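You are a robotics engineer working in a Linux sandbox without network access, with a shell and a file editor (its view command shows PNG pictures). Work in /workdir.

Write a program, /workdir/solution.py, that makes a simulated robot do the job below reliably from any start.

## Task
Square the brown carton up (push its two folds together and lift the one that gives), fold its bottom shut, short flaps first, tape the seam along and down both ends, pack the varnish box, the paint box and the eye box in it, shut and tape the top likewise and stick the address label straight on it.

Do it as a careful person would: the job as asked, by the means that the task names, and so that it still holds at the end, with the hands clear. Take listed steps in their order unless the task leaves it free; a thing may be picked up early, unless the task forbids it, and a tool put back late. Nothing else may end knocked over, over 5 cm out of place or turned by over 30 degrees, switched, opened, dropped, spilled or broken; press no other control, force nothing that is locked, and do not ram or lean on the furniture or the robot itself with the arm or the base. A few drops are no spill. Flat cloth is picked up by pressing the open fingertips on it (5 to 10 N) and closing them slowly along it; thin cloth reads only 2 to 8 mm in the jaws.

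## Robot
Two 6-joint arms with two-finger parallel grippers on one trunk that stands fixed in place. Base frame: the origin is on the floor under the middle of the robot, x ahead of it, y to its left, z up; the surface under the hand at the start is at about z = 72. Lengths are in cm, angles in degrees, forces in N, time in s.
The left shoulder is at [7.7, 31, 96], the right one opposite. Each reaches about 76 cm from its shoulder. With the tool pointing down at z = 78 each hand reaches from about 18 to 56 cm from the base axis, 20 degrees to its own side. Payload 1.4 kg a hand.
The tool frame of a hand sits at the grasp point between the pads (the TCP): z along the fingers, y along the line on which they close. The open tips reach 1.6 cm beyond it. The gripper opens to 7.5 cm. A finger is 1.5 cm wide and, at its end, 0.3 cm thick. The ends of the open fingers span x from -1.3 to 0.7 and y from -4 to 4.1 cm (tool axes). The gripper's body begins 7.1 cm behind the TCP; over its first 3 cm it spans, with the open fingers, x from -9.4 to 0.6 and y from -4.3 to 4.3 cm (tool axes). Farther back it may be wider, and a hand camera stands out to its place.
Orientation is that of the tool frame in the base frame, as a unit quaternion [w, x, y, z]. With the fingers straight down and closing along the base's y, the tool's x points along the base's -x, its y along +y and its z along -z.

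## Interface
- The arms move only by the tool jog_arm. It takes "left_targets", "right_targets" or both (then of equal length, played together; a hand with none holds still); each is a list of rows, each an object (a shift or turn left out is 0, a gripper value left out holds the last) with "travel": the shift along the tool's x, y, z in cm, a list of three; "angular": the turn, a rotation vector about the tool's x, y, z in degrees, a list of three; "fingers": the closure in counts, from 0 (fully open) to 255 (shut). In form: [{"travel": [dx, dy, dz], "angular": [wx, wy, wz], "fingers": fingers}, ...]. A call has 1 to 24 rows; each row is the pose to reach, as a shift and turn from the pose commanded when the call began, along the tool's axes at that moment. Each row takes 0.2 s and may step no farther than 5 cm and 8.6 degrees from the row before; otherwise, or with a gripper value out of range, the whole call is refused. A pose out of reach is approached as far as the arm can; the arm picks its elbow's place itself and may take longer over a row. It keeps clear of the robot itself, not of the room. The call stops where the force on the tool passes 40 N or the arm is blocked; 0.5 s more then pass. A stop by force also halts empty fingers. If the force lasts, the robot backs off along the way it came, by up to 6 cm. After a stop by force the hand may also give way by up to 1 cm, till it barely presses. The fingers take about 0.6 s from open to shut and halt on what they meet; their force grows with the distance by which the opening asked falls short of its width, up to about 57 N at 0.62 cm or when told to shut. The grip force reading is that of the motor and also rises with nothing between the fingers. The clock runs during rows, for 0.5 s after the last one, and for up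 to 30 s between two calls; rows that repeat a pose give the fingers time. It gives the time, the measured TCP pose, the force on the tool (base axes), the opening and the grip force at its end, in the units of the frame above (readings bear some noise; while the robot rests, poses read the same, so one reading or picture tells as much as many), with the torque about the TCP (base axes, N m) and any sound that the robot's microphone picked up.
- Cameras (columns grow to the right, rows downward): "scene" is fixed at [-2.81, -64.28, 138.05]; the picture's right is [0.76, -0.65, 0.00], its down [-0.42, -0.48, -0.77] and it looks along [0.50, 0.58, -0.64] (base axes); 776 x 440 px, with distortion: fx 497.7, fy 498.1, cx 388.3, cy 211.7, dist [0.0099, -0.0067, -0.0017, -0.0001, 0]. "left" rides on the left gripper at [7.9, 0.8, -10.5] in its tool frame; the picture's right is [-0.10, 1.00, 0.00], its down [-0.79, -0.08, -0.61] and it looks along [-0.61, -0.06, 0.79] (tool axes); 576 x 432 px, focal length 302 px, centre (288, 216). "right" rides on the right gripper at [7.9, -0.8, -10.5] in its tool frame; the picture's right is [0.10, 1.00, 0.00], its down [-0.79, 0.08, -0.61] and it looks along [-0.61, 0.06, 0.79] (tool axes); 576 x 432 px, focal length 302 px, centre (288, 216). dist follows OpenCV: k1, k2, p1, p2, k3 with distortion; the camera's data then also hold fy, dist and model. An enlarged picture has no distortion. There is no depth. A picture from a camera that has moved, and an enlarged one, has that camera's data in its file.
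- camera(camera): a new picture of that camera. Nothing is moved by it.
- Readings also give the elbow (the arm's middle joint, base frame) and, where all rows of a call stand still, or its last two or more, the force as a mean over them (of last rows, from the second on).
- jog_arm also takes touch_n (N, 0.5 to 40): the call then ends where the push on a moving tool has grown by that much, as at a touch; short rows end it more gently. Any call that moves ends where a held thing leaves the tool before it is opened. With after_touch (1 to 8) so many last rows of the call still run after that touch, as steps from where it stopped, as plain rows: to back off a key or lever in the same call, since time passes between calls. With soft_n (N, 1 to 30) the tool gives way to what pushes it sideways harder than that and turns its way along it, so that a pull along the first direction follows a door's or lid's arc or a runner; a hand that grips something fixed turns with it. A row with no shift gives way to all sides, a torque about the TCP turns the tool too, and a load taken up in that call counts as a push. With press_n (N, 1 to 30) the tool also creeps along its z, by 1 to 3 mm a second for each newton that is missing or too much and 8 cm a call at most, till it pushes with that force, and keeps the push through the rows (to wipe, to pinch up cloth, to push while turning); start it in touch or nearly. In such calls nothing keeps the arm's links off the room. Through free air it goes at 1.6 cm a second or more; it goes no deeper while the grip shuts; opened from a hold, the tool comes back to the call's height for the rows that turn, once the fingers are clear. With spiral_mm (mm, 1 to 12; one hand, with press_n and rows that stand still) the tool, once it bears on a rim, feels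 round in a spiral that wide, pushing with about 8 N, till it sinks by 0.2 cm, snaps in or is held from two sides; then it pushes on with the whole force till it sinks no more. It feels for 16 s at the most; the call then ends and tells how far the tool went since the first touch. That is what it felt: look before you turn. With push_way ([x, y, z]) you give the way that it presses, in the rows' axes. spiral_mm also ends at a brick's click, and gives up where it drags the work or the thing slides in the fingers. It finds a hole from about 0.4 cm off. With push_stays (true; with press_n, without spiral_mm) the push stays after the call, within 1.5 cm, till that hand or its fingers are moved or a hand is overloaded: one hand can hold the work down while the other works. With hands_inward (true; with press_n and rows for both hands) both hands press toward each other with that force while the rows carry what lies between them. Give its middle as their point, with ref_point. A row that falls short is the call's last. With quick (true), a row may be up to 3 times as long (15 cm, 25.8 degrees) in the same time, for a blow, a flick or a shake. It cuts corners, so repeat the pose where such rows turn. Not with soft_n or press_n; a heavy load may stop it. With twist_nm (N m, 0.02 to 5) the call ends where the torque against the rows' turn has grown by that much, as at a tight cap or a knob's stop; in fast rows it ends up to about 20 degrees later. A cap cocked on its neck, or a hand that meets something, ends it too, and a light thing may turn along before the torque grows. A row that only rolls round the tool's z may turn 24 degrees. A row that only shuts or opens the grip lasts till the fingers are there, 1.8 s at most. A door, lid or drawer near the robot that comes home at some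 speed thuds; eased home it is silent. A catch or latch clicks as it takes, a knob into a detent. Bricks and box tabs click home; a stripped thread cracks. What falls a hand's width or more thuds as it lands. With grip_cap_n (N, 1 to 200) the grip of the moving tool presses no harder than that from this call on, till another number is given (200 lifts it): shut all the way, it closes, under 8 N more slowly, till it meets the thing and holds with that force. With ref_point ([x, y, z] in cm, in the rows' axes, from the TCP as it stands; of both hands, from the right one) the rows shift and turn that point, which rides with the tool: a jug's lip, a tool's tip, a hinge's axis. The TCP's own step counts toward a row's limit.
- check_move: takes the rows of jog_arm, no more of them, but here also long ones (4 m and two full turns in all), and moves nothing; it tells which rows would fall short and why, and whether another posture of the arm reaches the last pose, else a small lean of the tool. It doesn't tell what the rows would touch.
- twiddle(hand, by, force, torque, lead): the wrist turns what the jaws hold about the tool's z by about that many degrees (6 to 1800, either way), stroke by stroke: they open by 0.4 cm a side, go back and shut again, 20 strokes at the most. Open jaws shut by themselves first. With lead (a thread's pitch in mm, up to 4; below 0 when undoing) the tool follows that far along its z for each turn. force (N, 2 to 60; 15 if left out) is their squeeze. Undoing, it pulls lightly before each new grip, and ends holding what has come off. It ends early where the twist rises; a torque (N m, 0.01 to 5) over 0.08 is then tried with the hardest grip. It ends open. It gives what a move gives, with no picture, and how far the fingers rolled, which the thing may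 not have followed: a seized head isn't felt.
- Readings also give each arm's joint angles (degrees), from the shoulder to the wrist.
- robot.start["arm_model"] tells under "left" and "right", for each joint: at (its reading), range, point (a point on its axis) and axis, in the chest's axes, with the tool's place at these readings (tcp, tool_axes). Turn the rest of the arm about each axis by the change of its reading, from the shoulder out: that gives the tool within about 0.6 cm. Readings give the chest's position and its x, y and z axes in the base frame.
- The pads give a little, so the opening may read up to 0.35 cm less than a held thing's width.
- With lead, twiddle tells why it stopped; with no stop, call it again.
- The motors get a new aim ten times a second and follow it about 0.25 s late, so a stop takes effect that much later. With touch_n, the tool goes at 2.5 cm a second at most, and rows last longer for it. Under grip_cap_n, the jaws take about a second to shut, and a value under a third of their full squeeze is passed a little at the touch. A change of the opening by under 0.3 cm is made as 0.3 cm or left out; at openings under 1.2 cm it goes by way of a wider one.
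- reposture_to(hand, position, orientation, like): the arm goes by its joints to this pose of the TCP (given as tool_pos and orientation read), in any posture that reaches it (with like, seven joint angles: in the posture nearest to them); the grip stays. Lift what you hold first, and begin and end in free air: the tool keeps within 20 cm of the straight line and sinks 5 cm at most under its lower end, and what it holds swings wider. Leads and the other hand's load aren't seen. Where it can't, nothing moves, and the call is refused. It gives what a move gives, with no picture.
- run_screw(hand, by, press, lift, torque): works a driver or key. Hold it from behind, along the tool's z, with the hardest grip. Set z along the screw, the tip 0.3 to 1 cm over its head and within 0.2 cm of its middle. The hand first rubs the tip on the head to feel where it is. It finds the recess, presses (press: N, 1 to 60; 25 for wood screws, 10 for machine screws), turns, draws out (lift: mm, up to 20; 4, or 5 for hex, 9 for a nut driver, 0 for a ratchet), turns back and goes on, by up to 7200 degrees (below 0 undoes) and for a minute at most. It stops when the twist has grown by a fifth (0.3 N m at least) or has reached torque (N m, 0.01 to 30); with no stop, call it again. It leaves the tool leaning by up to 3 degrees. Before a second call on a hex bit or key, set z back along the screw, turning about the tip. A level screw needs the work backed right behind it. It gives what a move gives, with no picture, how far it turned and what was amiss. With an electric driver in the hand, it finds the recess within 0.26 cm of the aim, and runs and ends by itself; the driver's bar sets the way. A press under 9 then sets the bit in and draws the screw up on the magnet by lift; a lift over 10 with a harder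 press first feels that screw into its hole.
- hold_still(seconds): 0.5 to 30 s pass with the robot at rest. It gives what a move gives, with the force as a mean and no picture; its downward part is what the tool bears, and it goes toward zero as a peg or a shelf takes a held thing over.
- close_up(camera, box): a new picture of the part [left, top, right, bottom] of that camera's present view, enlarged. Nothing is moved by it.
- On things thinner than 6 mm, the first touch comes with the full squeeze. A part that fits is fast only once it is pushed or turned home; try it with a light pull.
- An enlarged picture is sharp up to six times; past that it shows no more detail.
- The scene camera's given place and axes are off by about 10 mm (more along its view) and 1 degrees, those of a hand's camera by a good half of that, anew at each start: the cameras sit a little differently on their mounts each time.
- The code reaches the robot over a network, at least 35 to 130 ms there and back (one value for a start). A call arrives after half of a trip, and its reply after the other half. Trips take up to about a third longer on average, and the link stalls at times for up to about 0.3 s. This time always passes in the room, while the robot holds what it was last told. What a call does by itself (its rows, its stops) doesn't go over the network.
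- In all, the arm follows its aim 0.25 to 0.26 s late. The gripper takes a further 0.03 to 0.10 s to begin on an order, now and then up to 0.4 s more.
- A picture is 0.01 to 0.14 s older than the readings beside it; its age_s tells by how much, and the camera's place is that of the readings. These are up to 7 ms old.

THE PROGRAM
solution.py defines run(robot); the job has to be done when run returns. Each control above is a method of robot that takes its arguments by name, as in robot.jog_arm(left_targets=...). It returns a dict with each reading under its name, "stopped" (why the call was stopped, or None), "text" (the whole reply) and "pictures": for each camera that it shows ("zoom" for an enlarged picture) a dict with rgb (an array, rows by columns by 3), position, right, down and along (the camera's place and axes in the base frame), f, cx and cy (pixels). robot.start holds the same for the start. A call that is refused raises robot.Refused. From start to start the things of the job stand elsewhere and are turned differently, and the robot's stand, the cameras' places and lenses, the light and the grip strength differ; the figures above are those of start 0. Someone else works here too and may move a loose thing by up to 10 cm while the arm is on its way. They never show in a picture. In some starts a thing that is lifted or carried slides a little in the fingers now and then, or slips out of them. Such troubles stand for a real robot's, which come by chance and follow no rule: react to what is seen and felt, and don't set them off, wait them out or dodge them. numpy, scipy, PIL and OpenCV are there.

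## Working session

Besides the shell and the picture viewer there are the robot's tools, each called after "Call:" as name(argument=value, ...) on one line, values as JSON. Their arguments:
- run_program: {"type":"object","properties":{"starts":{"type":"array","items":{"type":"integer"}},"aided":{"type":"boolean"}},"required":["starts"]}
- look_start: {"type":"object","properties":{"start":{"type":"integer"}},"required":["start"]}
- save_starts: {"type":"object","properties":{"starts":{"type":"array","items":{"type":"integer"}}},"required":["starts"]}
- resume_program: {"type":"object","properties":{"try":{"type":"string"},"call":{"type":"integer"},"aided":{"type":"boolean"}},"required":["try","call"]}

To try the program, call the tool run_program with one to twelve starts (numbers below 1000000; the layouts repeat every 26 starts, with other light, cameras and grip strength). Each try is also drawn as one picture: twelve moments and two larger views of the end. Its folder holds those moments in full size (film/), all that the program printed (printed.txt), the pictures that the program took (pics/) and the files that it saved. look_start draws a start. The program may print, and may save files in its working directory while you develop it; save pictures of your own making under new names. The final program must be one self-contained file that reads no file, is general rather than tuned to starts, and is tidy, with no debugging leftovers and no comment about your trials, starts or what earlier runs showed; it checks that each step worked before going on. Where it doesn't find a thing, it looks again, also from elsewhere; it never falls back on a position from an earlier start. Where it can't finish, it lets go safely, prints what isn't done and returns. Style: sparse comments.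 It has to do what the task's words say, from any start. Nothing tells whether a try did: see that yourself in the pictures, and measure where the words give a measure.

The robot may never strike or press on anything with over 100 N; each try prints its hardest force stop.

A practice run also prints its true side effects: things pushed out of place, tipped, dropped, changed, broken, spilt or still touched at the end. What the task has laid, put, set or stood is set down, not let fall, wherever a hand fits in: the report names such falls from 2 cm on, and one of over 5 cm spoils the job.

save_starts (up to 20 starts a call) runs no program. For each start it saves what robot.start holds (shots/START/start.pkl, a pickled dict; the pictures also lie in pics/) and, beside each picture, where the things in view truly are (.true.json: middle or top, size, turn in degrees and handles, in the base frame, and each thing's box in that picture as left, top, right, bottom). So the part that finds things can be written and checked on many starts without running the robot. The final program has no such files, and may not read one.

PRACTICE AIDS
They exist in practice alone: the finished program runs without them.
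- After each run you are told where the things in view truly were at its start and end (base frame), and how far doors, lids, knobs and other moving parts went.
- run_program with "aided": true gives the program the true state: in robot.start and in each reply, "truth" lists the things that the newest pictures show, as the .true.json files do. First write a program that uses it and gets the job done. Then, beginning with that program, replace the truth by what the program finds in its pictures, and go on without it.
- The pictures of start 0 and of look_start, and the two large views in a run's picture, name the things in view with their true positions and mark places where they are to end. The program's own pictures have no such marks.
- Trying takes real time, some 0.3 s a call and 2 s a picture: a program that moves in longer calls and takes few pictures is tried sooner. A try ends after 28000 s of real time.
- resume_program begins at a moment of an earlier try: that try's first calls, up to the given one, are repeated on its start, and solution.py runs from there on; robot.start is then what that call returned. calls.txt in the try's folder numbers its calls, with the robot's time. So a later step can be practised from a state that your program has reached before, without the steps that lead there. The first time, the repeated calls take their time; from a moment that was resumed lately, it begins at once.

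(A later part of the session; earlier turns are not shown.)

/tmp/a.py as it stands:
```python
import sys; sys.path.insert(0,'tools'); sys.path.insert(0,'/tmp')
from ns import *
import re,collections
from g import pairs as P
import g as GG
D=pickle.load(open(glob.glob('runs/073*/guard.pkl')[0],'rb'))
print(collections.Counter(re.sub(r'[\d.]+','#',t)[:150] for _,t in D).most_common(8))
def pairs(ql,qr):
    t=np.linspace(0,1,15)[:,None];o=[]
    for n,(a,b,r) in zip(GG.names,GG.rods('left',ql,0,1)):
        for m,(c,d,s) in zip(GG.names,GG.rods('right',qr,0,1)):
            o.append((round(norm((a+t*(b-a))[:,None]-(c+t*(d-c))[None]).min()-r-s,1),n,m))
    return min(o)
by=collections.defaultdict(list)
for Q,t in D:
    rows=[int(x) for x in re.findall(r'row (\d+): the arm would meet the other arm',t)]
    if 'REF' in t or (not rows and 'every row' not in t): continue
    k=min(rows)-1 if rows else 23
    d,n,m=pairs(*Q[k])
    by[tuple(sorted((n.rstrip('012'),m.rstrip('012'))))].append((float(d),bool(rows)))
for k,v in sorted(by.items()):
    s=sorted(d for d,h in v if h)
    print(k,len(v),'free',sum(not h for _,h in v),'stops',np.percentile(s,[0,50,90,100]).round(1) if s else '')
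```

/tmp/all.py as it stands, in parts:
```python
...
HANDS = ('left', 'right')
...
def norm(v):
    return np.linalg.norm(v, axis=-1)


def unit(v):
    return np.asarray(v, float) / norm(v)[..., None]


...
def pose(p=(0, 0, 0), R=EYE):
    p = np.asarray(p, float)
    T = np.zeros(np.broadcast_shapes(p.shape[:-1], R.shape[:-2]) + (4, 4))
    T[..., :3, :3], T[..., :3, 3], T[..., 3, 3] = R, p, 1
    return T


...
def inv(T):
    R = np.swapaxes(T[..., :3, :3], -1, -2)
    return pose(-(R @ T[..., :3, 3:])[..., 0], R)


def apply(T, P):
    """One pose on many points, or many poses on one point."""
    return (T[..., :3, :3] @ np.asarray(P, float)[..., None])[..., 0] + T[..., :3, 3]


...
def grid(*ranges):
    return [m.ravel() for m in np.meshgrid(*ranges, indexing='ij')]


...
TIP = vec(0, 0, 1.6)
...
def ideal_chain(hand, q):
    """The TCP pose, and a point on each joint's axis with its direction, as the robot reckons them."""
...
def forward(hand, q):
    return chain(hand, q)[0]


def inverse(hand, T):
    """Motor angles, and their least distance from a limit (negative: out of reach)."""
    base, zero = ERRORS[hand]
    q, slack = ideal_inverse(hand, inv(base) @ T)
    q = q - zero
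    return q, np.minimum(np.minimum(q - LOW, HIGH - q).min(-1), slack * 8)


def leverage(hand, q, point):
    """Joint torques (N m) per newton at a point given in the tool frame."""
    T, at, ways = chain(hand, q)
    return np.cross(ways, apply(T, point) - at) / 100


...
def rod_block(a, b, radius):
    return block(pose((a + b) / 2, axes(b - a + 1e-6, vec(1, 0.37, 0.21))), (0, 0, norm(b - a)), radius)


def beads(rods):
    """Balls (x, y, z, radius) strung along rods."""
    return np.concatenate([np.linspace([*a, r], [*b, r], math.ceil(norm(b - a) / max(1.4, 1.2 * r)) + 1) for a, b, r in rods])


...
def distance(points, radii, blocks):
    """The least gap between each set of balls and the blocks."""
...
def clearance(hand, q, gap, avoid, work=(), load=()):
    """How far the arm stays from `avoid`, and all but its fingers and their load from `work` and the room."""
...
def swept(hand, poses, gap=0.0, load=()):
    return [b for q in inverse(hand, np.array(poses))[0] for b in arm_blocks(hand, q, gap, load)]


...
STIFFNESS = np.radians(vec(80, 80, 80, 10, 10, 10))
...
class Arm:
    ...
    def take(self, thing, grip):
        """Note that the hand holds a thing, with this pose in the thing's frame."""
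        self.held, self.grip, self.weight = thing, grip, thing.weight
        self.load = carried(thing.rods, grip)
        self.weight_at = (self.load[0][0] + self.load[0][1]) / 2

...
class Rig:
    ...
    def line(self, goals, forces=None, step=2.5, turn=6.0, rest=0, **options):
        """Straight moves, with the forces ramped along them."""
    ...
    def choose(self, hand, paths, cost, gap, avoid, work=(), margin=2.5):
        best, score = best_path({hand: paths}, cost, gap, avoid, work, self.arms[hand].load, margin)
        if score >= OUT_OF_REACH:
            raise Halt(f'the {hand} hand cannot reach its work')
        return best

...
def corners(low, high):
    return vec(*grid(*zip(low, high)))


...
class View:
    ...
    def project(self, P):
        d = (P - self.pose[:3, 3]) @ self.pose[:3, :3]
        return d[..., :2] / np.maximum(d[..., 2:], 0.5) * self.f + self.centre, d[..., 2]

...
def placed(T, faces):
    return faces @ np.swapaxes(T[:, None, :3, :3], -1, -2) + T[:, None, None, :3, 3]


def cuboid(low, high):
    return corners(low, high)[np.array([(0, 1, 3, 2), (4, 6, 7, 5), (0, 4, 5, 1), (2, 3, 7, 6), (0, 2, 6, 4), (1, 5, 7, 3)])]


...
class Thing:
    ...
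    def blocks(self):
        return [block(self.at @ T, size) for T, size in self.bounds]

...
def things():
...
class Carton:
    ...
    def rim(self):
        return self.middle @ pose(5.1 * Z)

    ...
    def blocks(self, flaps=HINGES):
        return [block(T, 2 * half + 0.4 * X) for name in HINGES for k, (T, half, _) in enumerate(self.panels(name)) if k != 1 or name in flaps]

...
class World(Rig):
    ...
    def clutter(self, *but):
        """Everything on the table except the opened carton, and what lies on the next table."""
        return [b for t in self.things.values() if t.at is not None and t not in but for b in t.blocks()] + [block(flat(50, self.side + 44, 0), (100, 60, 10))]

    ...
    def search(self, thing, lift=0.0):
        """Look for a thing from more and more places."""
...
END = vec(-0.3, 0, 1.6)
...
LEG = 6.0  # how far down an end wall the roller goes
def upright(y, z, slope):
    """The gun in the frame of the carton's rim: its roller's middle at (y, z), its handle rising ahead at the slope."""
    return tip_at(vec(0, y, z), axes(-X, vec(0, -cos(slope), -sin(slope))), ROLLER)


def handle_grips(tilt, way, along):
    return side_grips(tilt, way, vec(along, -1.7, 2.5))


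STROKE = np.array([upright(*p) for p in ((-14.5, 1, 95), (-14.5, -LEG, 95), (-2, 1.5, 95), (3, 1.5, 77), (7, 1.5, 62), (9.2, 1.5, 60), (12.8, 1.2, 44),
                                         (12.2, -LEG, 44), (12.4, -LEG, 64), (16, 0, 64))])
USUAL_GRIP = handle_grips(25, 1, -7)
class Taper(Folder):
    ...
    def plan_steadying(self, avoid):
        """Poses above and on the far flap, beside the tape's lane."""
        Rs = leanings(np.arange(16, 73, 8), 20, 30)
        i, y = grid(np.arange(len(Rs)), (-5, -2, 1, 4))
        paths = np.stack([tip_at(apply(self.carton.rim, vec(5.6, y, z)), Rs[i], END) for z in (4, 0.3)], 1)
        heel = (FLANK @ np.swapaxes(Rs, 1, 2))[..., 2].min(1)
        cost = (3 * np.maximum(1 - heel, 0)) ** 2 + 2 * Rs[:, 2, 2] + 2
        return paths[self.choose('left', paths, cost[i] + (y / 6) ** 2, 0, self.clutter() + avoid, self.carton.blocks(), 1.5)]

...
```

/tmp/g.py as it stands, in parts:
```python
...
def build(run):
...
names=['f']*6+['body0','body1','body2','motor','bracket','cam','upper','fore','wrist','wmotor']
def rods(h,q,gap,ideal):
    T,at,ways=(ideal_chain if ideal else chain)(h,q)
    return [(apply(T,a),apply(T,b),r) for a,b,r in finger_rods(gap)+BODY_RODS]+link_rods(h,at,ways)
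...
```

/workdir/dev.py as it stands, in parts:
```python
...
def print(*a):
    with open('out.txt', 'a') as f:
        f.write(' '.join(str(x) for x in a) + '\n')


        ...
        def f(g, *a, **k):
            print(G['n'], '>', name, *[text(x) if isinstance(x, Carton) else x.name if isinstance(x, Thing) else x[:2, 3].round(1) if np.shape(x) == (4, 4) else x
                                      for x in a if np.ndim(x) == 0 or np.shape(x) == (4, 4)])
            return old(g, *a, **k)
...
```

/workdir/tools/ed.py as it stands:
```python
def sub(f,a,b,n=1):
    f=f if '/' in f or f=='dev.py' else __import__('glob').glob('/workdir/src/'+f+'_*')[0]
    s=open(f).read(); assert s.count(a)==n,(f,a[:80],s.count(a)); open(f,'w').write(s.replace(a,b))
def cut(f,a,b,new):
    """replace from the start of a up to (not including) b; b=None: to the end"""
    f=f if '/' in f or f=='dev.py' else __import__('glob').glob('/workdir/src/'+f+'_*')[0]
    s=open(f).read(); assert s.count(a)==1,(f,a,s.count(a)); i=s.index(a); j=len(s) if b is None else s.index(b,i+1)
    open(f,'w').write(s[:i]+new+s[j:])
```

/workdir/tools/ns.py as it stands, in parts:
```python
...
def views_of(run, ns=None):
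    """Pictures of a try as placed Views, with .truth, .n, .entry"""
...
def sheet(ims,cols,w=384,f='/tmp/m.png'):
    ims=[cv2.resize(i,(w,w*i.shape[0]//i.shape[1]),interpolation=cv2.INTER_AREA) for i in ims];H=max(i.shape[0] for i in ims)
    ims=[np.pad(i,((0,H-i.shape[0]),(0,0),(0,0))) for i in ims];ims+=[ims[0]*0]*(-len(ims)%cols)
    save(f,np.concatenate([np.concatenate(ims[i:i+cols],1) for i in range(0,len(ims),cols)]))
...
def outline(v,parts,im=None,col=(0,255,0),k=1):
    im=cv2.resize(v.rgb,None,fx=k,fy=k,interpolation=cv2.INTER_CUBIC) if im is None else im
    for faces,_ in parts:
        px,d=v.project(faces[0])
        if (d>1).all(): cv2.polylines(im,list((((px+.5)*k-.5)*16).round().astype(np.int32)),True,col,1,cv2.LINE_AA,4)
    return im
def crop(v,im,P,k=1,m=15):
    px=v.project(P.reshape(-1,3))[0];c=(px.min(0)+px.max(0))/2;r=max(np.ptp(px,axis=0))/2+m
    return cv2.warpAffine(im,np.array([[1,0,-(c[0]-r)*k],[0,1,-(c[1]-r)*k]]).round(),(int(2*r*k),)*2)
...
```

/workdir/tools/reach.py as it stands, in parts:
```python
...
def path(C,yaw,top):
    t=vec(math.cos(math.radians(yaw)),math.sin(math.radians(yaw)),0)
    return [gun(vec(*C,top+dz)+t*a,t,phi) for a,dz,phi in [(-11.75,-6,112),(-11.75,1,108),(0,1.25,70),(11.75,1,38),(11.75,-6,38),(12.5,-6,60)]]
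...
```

```bash
cd /workdir && cat >> /tmp/a.py <<'E'
print()
for Q,t in D:
    rows=[int(x) for x in re.findall(r'row (\d+): the arm would meet the other arm',t)]
    if not rows: continue
    k=min(rows)-1
    d,n,m=pairs(*Q[k])
    if d<1.6: continue
    A=GG.rods('left',Q[k][0],0,1)[GG.names.index(n)] if n!='f' else None
    # nearest point of the right hand in the left forearm's frame
    T,at,ways=ideal_chain('left',Q[k][0]); F=pose(at[2],np.stack([unit(at[3]-at[2]),ways[2],np.cross(unit(at[3]-at[2]),ways[2])],1))
    Tr,atr,wr=ideal_chain('right',Q[k][1])
    B=beads(GG.rods('right',Q[k][1],0,1)); a,b,r=GG.rods('left',Q[k][0],0,1)[GG.names.index(n)]
    dist=distance(B[:,None,:3],B[:,3:],[rod_block(a,b,r)]); i=dist.argmin()
    print(d,n,m,'row',k+1,'in fore',apply(inv(F),B[i,:3]),B[i,3],'in tool',apply(inv(Tr),B[i,:3]), re.search('short by [\d.]+',t).group(0))
for run,p in(('071',(9.5,1.6,56)),('072',(10.4,2,45))):
    g=GG.build(run); arm=g.right; arm.take(g.gun,arm.grip); rim=g.carton.rim
    above,down=g.plan_steadying(swept('right',rim@STROKE[2:]@arm.grip,arm.gap,arm.load))
    ql=inverse('left',down)[0]; qr=inverse('right',rim@upright(*p)@arm.grip)[0]
    for q in (ql, ql+leverage('left',ql,END)@(-15*Z)/STIFFNESS):
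        T,at,ways=ideal_chain('left',q); F=pose(at[2],np.stack([unit(at[3]-at[2]),ways[2],np.cross(unit(at[3]-at[2]),ways[2])],1))
        Tr=ideal_chain('right',qr)[0]
        print(run,q,'tip',apply(inv(F)@Tr,TIP),'heel',apply(inv(F)@Tr,(-9,0,-6.5)),'handle end',apply(inv(F)@Tr@inv(arm.grip),(-15.35,-1.7,2.9)),'shoulder',apply(inv(F),at[1]))
E
python3 /tmp/a.py 2>/dev/null | sed -n '/^$/,$p'
```

```text
1.9 wmotor fore row 19 in fore [42.59 -4.55 -1.29] 4.0 in tool [ -4.16   0.23 -24.02] short by 0.5
3.3 fore body2 row 15 in fore [ 6.54 -8.82  3.3 ] 1.6 in tool [-8.2  3.1 -8.4] short by 0.7
1.6 wmotor fore row 19 in fore [41.71 -4.48 -0.22] 4.0 in tool [ -5.67  -4.49 -22.37] short by 0.3
2.0 upper wmotor row 18 in fore [-2.12 -9.75  0.33] 3.4 in tool [-10.24  -1.38 -16.63] short by 0.4
3.7 fore body2 row 14 in fore [15.39 -9.07  0.32] 1.6 in tool [-8.2  3.1 -8.4] short by 1.0
1.8 fore wmotor row 19 in fore [27.57 -8.91  0.74] 3.4 in tool [ -5.88   5.81 -16.63] short by 0.3
2.4 fore f row 13 in fore [17.5  -6.75 -0.52] 0.7 in tool [-8.8  0.8 -6.2] short by 0.7
4.5 fore body2 row 13 in fore [ 15.72 -10.01   0.44] 1.6 in tool [-8.2  3.1 -8.4] short by 0.7
2.8 fore body2 row 16 in fore [ 7.31 -7.82  6.86] 1.6 in tool [-8.2  3.1 -8.4] short by 0.9
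2.2 upper body2 row 17 in fore [ 3.04 -7.62 -1.86] 1.6 in tool [-8.2  3.1 -8.4] short by 0.6
1.8 fore wmotor row 19 in fore [ 7.08 -5.8  11.29] 3.4 in tool [ -7.37  -0.43 -16.63] short by 0.5
1.7 fore wmotor row 19 in fore [ 6.8  -5.69 11.22] 3.4 in tool [-10.38  -0.43 -16.63] short by 0.6
2.8 fore body2 row 13 in fore [15.61 -7.44  1.65] 0.7 in tool [-8.8  0.8 -6.2] short by 0.7
2.1 fore body2 row 18 in fore [15.1  -7.65  1.84] 1.6 in tool [-8.2  3.1 -8.4] short by 0.6
1.6 fore f row 18 in fore [15.52 -5.56 -0.25] 0.45 in tool [-0.8  0.1  1.3] short by 0.5
2.3 fore body2 row 16 in fore [12.05 -7.4   0.02] 1.6 in tool [-8.2  3.1 -8.4] short by 0.7
2.3 upper body2 row 18 in fore [ 4.77 -6.11 -4.97] 1.6 in tool [-8.2  3.1 -8.4] short by 0.6
071 [ 33.29  52.95  79.1    8.85  33.85 -40.56] tip [ 20.84 -10.     0.17] heel [ 9.71 -9.51  4.9 ] handle end [12.56 -8.83  4.03] shoulder [-11.01  -0.   -23.99]
071 [ 33.35  58.65  82.53  17.23  42.96 -41.11] tip [18.07 -9.96  4.31] heel [ 6.32 -9.48  7.21] handle end [ 9.28 -8.79  6.81] shoulder [ -9.56   0.   -24.61]
072 [ 35.89  65.26  49.19  32.63  41.24 -44.18] tip [13.74 -9.19 -3.98] heel [ 3.35 -9.95  2.19] handle end [ 5.9  -8.91  0.84] shoulder [-21.51   0.   -15.3 ]
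072 [ 35.95  71.46  52.82  40.33  49.79 -44.69] tip [12.31 -9.15  0.55] heel [ 1.02 -9.92  4.85] handle end [ 3.76 -8.88  3.96] shoulder [-20.5    0.   -16.63]
```

```bash
cd /workdir && cat > /tmp/b.py <<'E'
import sys; sys.path.insert(0,'tools')
from ns import *
ims=[]
for run in ('070','067','071'):
  for v in views_of(run):
    for h in HANDS:
        if h==v.camera or not hasattr(v,'pose'): continue
        q,gap,load=v.arms[h]; T=forward(h,q)
        px,d=v.project(apply(T,(-4.4,0,-8.4)))
        if d>10 and (px>40).all() and (px<np.array(v.rgb.shape[1::-1])-40).all() and gap<3:
            face=abs(unit(v.pose[:3,3]-T[:3,3])@T[:3,1])
            ims.append((d+60*face,v,h,T,gap))
ims.sort(key=lambda x:x[0]); print([(round(x[0]),x[1].camera,x[2],x[1].n,x[4]) for x in ims[:12]])
out=[]
for _,v,h,T,gap in ims[:12:2]:
    im=outline(v,[(placed(T[None],cuboid((-9.4,-4.3,-10.1),(0.6,4.3,-7.1))),0)],k=3)
    out.append(crop(v,im,apply(T,corners((-10,-9,-14),(3,9,2))),3,0))
sheet(out,3,420)
E
python3 /tmp/b.py
```

```text
[(35, 'left', 'right', 631, 0.0), (35, 'left', 'right', 594, 0.0), (35, 'left', 'right', 599, 0.0), (50, 'scene', 'right', 660, 2.17), (63, 'scene', 'right', 409, 0.0), (63, 'scene', 'right', 412, 0.0), (63, 'scene', 'right', 413, 0.0), (65, 'scene', 'right', 394, 0.0), (68, 'scene', 'right', 646, 0.0), (75, 'left', 'right', 392, 0.0), (80, 'scene', 'right', 620, 0.0), (80, 'scene', 'right', 572, 0.0)]
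```

View /tmp/m.png

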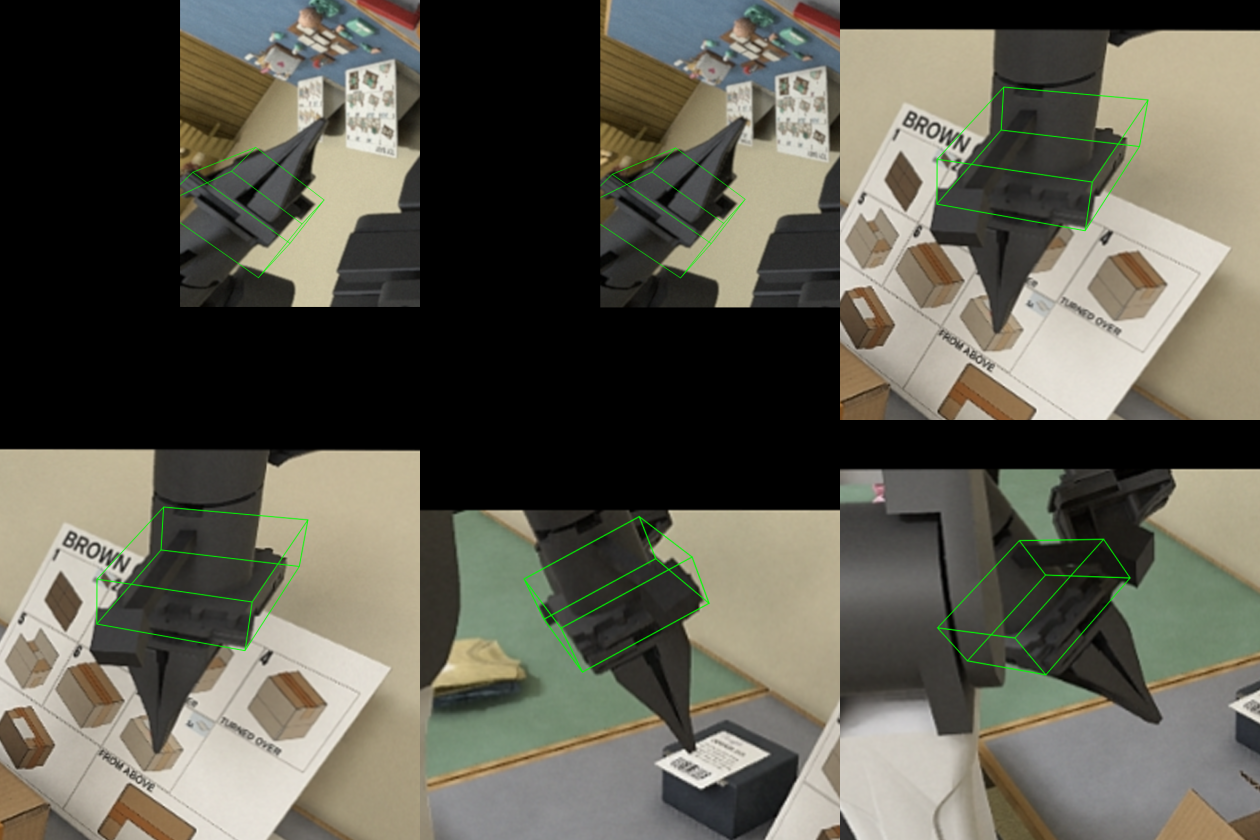

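```bash
cd /workdir && cat > /tmp/a2.py <<'E'
import sys; sys.path.insert(0,'tools'); sys.path.insert(0,'/tmp')
from ns import *
import re,collections
import g as GG
D=pickle.load(open(glob.glob('runs/073*/guard.pkl')[0],'rb'))
def pairs(ql,qr,gap):
    t=np.linspace(0,1,15)[:,None];o=[]
    for n,(a,b,r) in zip(GG.names,GG.rods('left',ql,gap,1)):
        for m,(c,d,s) in zip(GG.names,GG.rods('right',qr,gap,1)):
            o.append((round(norm((a+t*(b-a))[:,None]-(c+t*(d-c))[None]).min()-r-s,1),n,m))
    return min(o)
for gap in (0,7.5):
  by=collections.defaultdict(list)
  for Q,t in D:
    rows=[int(x) for x in re.findall(r'row (\d+): the arm would meet the other arm',t)]
    if 'REF' in t or (not rows and 'every row' not in t): continue
    k=min(rows)-1 if rows else 23
    d,n,m=pairs(*Q[k],gap)
    by[tuple(sorted((n.rstrip('012'),m.rstrip('012'))))].append((float(d),bool(rows)))
  print('gap',gap)
  for k,v in sorted(by.items()):
    s=sorted(d for d,h in v if h); f=[d for d,h in v if not h]
    if len(v)>8: print(k,len(v),'free',len(f),np.percentile(f,[0,50]).round(1) if f else '','stops',np.percentile(s,[0,50,90,100]).round(1) if s else '')
for run,p in(('071',(9.5,1.6,56)),('072',(10.4,2,45))):
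    g=GG.build(run); arm=g.right; arm.take(g.gun,arm.grip); rim=g.carton.rim
    above,down=g.plan_steadying(swept('right',rim@STROKE[2:]@arm.grip,arm.gap,arm.load))
    ql=inverse('left',down)[0]; qr=inverse('right',rim@upright(*p)@arm.grip)[0]
    print(run,pairs(ql,qr,7.5),pairs(ql+leverage('left',ql,END)@(-15*Z)/STIFFNESS,qr,7.5))
E
python3 /tmp/a2.py
```

```text
gap 0
('body', 'body') 22 free 18 [-1.6 -1.2] stops [-1.5 -1.4 -0.7 -0.4]
('body', 'cam') 16 free 13 [-1.5 -1.2] stops [-0.6 -0.1  0.8  1. ]
('body', 'f') 26 free 22 [-1.7 -1.3] stops [-0.7  0.1  1.3  1.5]
('body', 'fore') 106 free 53 [-1.8 -1.3] stops [-0.8  0.   2.3  4.5]
('body', 'wmotor') 29 free 16 [-1.6 -1.2] stops [-1.2  0.2  0.6  1.4]
('cam', 'wmotor') 21 free 12 [-1.6 -1.4] stops [-1.4 -0.7 -0.2  0.5]
('f', 'fore') 51 free 16 [-1.8 -1.3] stops [-1.   0.3  1.1  2.4]
('f', 'wmotor') 22 free 14 [-1.9 -1.3] stops [-0.8  0.4  1.2  1.5]
('fore', 'wmotor') 29 free 14 [-1.4 -1.2] stops [-0.4  0.5  1.8  1.9]
('wmotor', 'wmotor') 19 free 11 [-1.5 -1.2] stops [-0.4  0.4  1.2  1.3]
gap 7.5
('body', 'body') 13 free 12 [-1.6 -1.1] stops [-1.4 -1.4 -1.4 -1.4]
('body', 'cam') 13 free 12 [-1.5 -1.2] stops [-0.6 -0.6 -0.6 -0.6]
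('body', 'f') 30 free 22 [-1.9 -1.2] stops [-2.  -0.8 -0.4 -0.1]
('body', 'fore') 19 free 10 [-1.6 -1.3] stops [-0.4  0.7  1.6  1.8]
('body', 'wmotor') 16 free 9 [-1.2 -1.1] stops [-1.2  0.2  0.4  0.6]
('cam', 'f') 9 free 6 [-1.6  0.1] stops [-0.2  0.6  1.2  1.4]
('cam', 'wmotor') 21 free 12 [-1.6 -1.4] stops [-1.4 -0.7 -0.2  0.5]
('f', 'fore') 123 free 50 [-4.  -2.3] stops [-2.8 -0.4  1.5  3.9]
('f', 'motor') 19 free 10 [-3.9 -1.7] stops [-2.4  0.5  1.1  1.2]
('f', 'wmotor') 51 free 31 [-3.7 -2.7] stops [-2.5 -1.2  0.2  1.1]
('f', 'wrist') 13 free 6 [-3.3 -2.2] stops [-3.6 -0.7  0.3  0.4]
('fore', 'wmotor') 19 free 10 [-1.4 -1.2] stops [-0.4  0.2  1.4  1.6]
('wmotor', 'wmotor') 14 free 8 [-1.5 -1.2] stops [0.  0.6 1.2 1.3]
071 (np.float64(3.5), 'fore', 'f') (np.float64(3.2), 'fore', 'f')
072 (np.float64(4.1), 'upper', 'f') (np.float64(3.8), 'upper', 'f')
```

```bash
cd /workdir && cat > /tmp/a3.py <<'E'
import sys; sys.path.insert(0,'tools'); sys.path.insert(0,'/tmp')
from ns import *
import re
import g as GG
D=pickle.load(open(glob.glob('runs/073*/guard.pkl')[0],'rb'))
rows_=[]
for n,(Q,t) in enumerate(D):
    if n%2==0: continue
    rows=[int(x) for x in re.findall(r'row (\d+): the arm would meet the other arm',t)]
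    if 'REF' in t or (not rows and 'every row' not in t): continue
    k=min(rows)-1 if rows else 23
    ql,qr=Q[k]
    T,at,ways=ideal_chain('left',ql); Tr=ideal_chain('right',qr)[0]
    F=pose(at[2],np.stack([unit(at[3]-at[2]),ways[2],np.cross(unit(at[3]-at[2]),ways[2])],1))
    rows_.append((bool(rows),apply(inv(F)@Tr,(-8.2,3.1,-8.4)),apply(inv(F)@Tr,TIP),t[:5],ql[2]))
im=np.full((900,1300,3),255,np.uint8)
for s,p,tip,_,_ in rows_:
    for j,P in enumerate((p,tip)):
        c=(0,0,255) if s else (0,160,0)
        x,y=int(200+P[0]*25),int(260+j*430-P[2]*16)
        cv2.putText(im,'%.0f'%-P[1],(x,y),0,0.45,c,1,cv2.LINE_AA)
for j in (0,1): cv2.line(im,(200,260+j*430-88),(200+630,260+j*430),(0,0,0))
cv2.imwrite('/tmp/m.png',im)
E
python3 /tmp/a3.py
```

```text
(no output)
```

View /tmp/m.png

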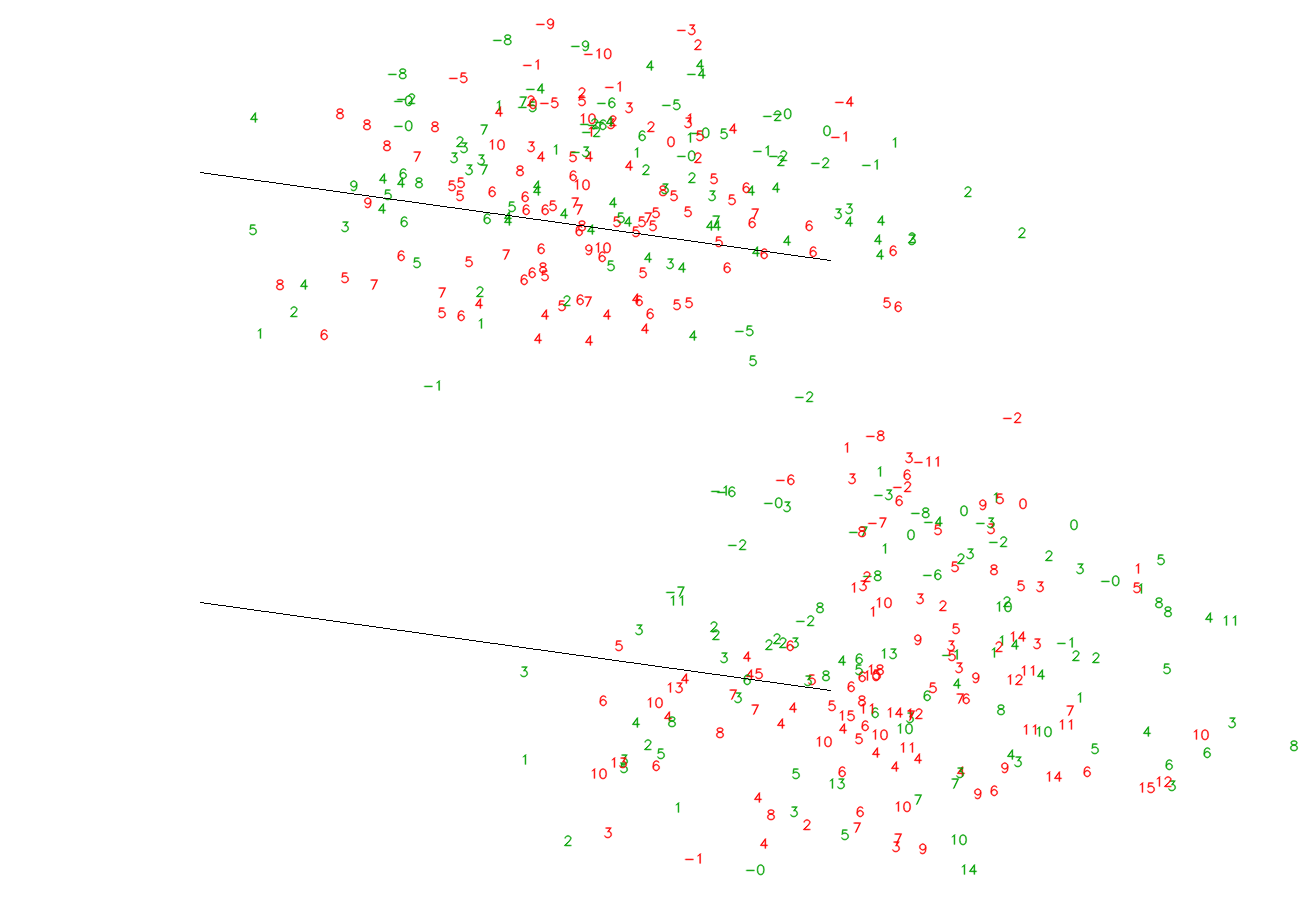

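```bash
cd /workdir && PYTHONPATH=tools python3 - <<'E'
from ed import *
sub('i','''STROKE = np.array([upright(*p) for p in ((-14.5, 1, 95), (-14.5, -LEG, 95), (-2, 1.5, 95), (3, 1.5, 77), (7, 1.5, 62), (9.2, 1.5, 60), (12.8, 1.2, 44),
                                         (12.2, -LEG, 44), (12.4, -LEG, 64), (16, 0, 64))])''','''STROKE = np.array([upright(*p) for p in ((-14.5, 1, 95), (-14.5, -LEG, 95), (-2, 1.5, 95), (3, 1.5, 77), (7, 1.5, 62), (9.2, 1.5, 60), (12.8, 1.2, 44),
                                         (12.2, -LEG, 44), (12.4, -LEG, 64), (17, 3, 64))])''')
sub('i','''        i, y = grid(np.arange(len(Rs)), (-5, -2, 1, 4))''','''        i, y = grid(np.arange(len(Rs)), (-5, -2, 1, 4, 7))''')
sub('i','''        return paths[self.choose('left', paths, cost[i] + (y / 6) ** 2, 0, self.clutter() + avoid, self.carton.blocks(), 1.5)]''',
'''        wide = [(T, half, radius + 4) for T, half, radius in avoid]
        return paths[self.choose('left', paths, cost[i] + (y / 6) ** 2, 0, self.clutter() + wide, self.carton.blocks(), 1.5)]''')
E
cat > /tmp/g2.py <<'E'
import sys; sys.path.insert(0,'tools'); sys.path.insert(0,'/tmp')
from ns import *
import g as GG
g=GG.build('072'); arm=g.right; arm.take(g.gun,arm.grip)
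for x,y,yaw in ((44,-18,30),(44,-18,38),(44,-18,44),(44,-12,44),(46,-18,44),(46,-18,50),(48,-15,50),(46,-22,44)):
    g.carton=replace(g.carton,x=x,y=y,yaw=yaw); rim=g.carton.rim
    t=time.time()
    try: above,down=g.plan_steadying(swept('right',rim@STROKE[2:]@arm.grip,arm.gap,arm.load))
    except Halt: print(x,y,yaw,'halt'); continue
    ql,room=inverse('left',down); qr,rr=inverse('right',rim@STROKE@arm.grip)
    print(x,y,yaw,apply(inv(rim),apply(down,END)),down[:3,2],down[:3,0],ql.round(),room.round(),min(GG.pairs(ql,q,1)[0] for q in qr),'leaflet',clearance('left',ql,0,g.clutter()).round(1),'right',rr.min().round(),clearance('right',qr,2,g.clutter(),load=arm.load).min().round(1),round(time.time()-t,1))
E
python3 /tmp/g2.py
```

```text
44 -18 30 [5.6 7.  0.3] [-0.17 -0.94 -0.31] [-0.12  0.33 -0.94] [ 30.  53.  87.  -7.  26. -35.] 24.0 (4.2, 'fore', 'f') leaflet 4.5 right 31.0 5.1 0.5
44 -18 38 [5.6 4.  0.3] [-0.16 -0.89 -0.44] [-0.57  0.44 -0.69] [ 32.  60.  67.  15.  33. -12.] 31.0 (5.7, 'upper', 'f') leaflet 5.4 right 32.0 1.9 0.5
44 -18 44 [5.6 4.  0.3] [-0.16 -0.89 -0.44] [-0.57  0.44 -0.69] [ 32.  58.  70.  13.  33. -12.] 31.0 (9.1, 'upper', 'f') leaflet 5.4 right 26.0 -1.4 0.5
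44 -12 44 [5.6 4.  0.3] [-0.16 -0.89 -0.44] [-0.57  0.44 -0.69] [ 27.  53.  79.  18.  30. -21.] 28.0 (6.1, 'upper', 'f') leaflet 5.4 right 37.0 -1.4 0.6
46 -18 44 [5.6 4.  0.3] [-0.16 -0.89 -0.44] [-0.57  0.44 -0.69] [ 31.  63.  61.  20.  33. -13.] 31.0 (8.3, 'upper', 'f') leaflet 5.4 right 28.0 -0.3 0.5
46 -18 50 [5.6 4.  0.3] [-0.16 -0.89 -0.44] [-0.9   0.31 -0.31] [30. 66. 59. 20. 32. 15.] 30.0 (11.8, 'fore', 'f') leaflet 5.4 right 19.0 -1.8 0.5
48 -15 50 [5.6 4.  0.3] [-0.16 -0.89 -0.44] [-0.9   0.31 -0.31] [27. 68. 54. 28. 30.  9.] 22.0 (10.2, 'upper', 'f') leaflet 3.7 right 17.0 -3.6 0.5
46 -22 44 [5.6 4.  0.3] [-0.16 -0.89 -0.44] [-0.57  0.44 -0.69] [35. 69. 50. 21. 35. -8.] 18.0 (9.7, 'fore', 'f') leaflet 5.4 right 19.0 -0.0 0.4
```

```bash
cd /workdir && cat > /tmp/g2.py <<'E'
import sys; sys.path.insert(0,'tools'); sys.path.insert(0,'/tmp')
from ns import *
import g as GG
g=GG.build('072'); arm=g.right; print('grip',arm.grip[:3,3],arm.grip[:3,2]); 
for t in g.things.values(): t.at=None
for grip in (USUAL_GRIP,handle_grips(17,1,-7),handle_grips(25,1,-9)):
 arm.take(g.gun,grip)
 for x in (44,47,50):
  for y in (-23,-18,-13):
   o=[]
   for yaw in (34,38,42,46):
    g.carton=replace(g.carton,x=x,y=y,yaw=yaw); rim=g.carton.rim
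    try: above,down=g.plan_steadying(swept('right',rim@STROKE[2:]@arm.grip,arm.gap,arm.load))
    except Halt: o.append('halt'); continue
    ql,room=inverse('left',down); qr,rr=inverse('right',rim@STROKE@arm.grip); c=clearance('right',qr,2,[],load=arm.load)
    o.append('%4.1f L%2.0f R%2.0f own%5.1f(%d)'%(min(GG.pairs(ql,q,1)[0] for q in qr[5:]),room,rr.min(),c.min()/4,c.argmin()))
   print(x,y,' | '.join(o))
 print()
E
python3 /tmp/g2.py
```

```text
grip [-7.  -1.7  2.5] [ 0.42  0.   -0.91]Traceback (most recent call last):
  File "/tmp/g2.py", line 16, in <module>
    o.append('%4.1f L%2.0f R%2.0f own%5.1f(%d)'%(min(GG.pairs(ql,q,1)[0] for q in qr[5:]),room,rr.min(),c.min()/4,c.argmin()))
             ~~~~~~~~~~~~~~~~~~~~~~~~~~~~~~~~~~^~~~~~~~~~~~~~~~~~~~~~~~~~~~~~~~~~~~~~~~~~~~~~~~~~~~~~~~~~~~~~~~~~~~~~~~~~~~~~
TypeError: must be real number, not tuple
```

```bash
cd /workdir && sed -i 's/GG.pairs(ql,q,1)\[0\] for/GG.pairs(ql,q,1)[0][0] for/' /tmp/g2.py && python3 /tmp/g2.py
```

```text
grip [-7.  -1.7  2.5] [ 0.42  0.   -0.91]
44 -23  5.5 L18 R27 own  1.2(7) |  7.6 L22 R24 own  0.5(7) |  9.6 L26 R19 own -0.1(7) | 11.1 L30 R14 own -0.6(7)
44 -18  3.6 L31 R33 own  1.2(7) |  5.7 L31 R32 own  0.5(7) |  8.0 L31 R28 own -0.1(7) | 10.1 L31 R24 own -0.6(7)
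44 -13  3.8 L21 R31 own  1.2(7) |  3.5 L28 R33 own  0.5(7) |  5.6 L29 R36 own -0.1(7) |  7.8 L29 R33 own -0.6(7)
47 -23  5.3 L24 R30 own  1.4(0) |  7.9 L14 R26 own  1.4(0) |  9.7 L18 R21 own  1.4(0) | 10.5 L 9 R14 own  1.4(0)
47 -18  3.3 L24 R37 own  1.4(0) |  4.6 L18 R35 own  1.4(0) |  6.8 L22 R31 own  1.4(0) |  9.1 L26 R25 own  1.4(0)
47 -13  3.1 L20 R35 own  1.4(0) |  3.3 L21 R37 own  1.4(0) |  4.6 L28 R40 own  1.4(0) |  6.8 L28 R35 own  1.4(0)
50 -23  4.5 L 3 R34 own  1.4(0) |  6.6 L 6 R22 own  1.4(0) |  5.8 L39 R 9 own  1.4(0) |  7.3 L43 R-5 own  1.4(0)
50 -18  4.0 L22 R41 own  1.4(0) |  4.5 L23 R37 own  1.4(0) |  7.1 L12 R24 own  1.4(0) |  9.1 L16 R10 own  1.4(0)
50 -13  2.2 L18 R38 own  1.4(0) |  3.2 L 8 R41 own  1.4(0) |  3.9 L11 R34 own  1.4(0) |  6.0 L15 R21 own  1.4(0)

44 -23  6.5 L18 R19 own  1.4(0) |  8.0 L22 R16 own  1.4(0) |  9.5 L26 R12 own  0.9(7) | 11.0 L30 R 6 own  0.4(7)
44 -18  4.9 L31 R28 own  1.4(0) |  7.0 L31 R24 own  1.4(0) |  8.5 L31 R20 own  0.9(7) | 10.0 L31 R17 own  0.4(7)
44 -13  3.7 L22 R34 own  1.4(0) |  4.8 L28 R33 own  1.4(0) |  6.9 L29 R29 own  0.9(7) |  9.1 L29 R25 own  0.4(7)
47 -23  5.8 L24 R23 own  1.4(0) |  7.9 L14 R19 own  1.4(0) |  9.6 L18 R14 own  1.4(0) | 10.4 L 9 R 8 own  1.4(0)
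47 -18  4.5 L24 R31 own  1.4(0) |  5.9 L18 R27 own  1.4(0) |  7.8 L22 R23 own  1.4(0) |  9.4 L26 R18 own  1.4(0)
47 -13  4.3 L20 R39 own  1.4(0) |  4.6 L21 R36 own  1.4(0) |  5.9 L28 R32 own  1.4(0) |  8.2 L28 R28 own  1.4(0)
50 -23  4.9 L 3 R27 own  1.4(0) |  6.6 L 6 R22 own  1.4(0) |  5.7 L39 R16 own  1.4(0) |  7.3 L43 R11 own  1.4(0)
50 -18  5.2 L22 R35 own  1.4(0) |  5.7 L23 R31 own  1.4(0) |  7.9 L12 R27 own  1.4(0) |  9.5 L16 R21 own  1.4(0)
50 -13  3.1 L19 R43 own  1.4(0) |  4.5 L 8 R40 own  1.4(0) |  5.2 L11 R35 own  1.4(0) |  7.4 L15 R32 own  1.4(0)

44 -23  4.9 L18 R31 own  0.8(7) |  7.1 L22 R27 own  0.1(7) |  9.4 L26 R23 own -0.5(7) | 10.9 L30 R18 own -0.9(7)
44 -18  2.6 L31 R31 own  0.8(7) |  4.9 L31 R33 own  0.1(7) |  7.2 L31 R31 own -0.5(7) |  9.6 L31 R28 own -0.9(7)
44 -13  2.6 L21 R30 own  0.8(7) |  2.9 L21 R32 own  0.1(7) |  4.7 L29 R34 own -0.5(7) |  7.1 L29 R36 own -0.9(7)
47 -23  4.7 L24 R34 own  1.4(0) |  7.4 L14 R30 own  1.4(0) |  9.2 L18 R18 own  1.4(0) | 10.2 L 9 R 5 own  1.4(0)
47 -18  2.8 L 7 R35 own  1.4(0) |  4.1 L18 R38 own  1.4(0) |  6.4 L22 R34 own  1.4(0) |  8.7 L26 R21 own  1.4(0)
47 -13  2.2 L35 R33 own  1.4(0) |  2.2 L20 R36 own  1.4(0) |  3.9 L28 R38 own  1.4(0) |  6.2 L28 R32 own  1.4(0)
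50 -23  4.1 L 3 R26 own  1.4(0) |  6.1 L 6 R13 own  1.4(0) |  5.5 L39 R-0 own  1.4(0) |  7.1 L43 R-14 own  1.4(0)
50 -18  2.7 L22 R39 own  1.4(0) |  3.8 L23 R28 own  1.4(0) |  6.7 L12 R15 own  1.4(0) |  8.9 L16 R 1 own  1.4(0)
50 -13  1.6 L18 R37 own  1.4(0) |  2.2 L 8 R38 own  1.4(0) |  3.7 L11 R25 own  1.4(0) |  5.8 L15 R12 own  1.4(0)
```

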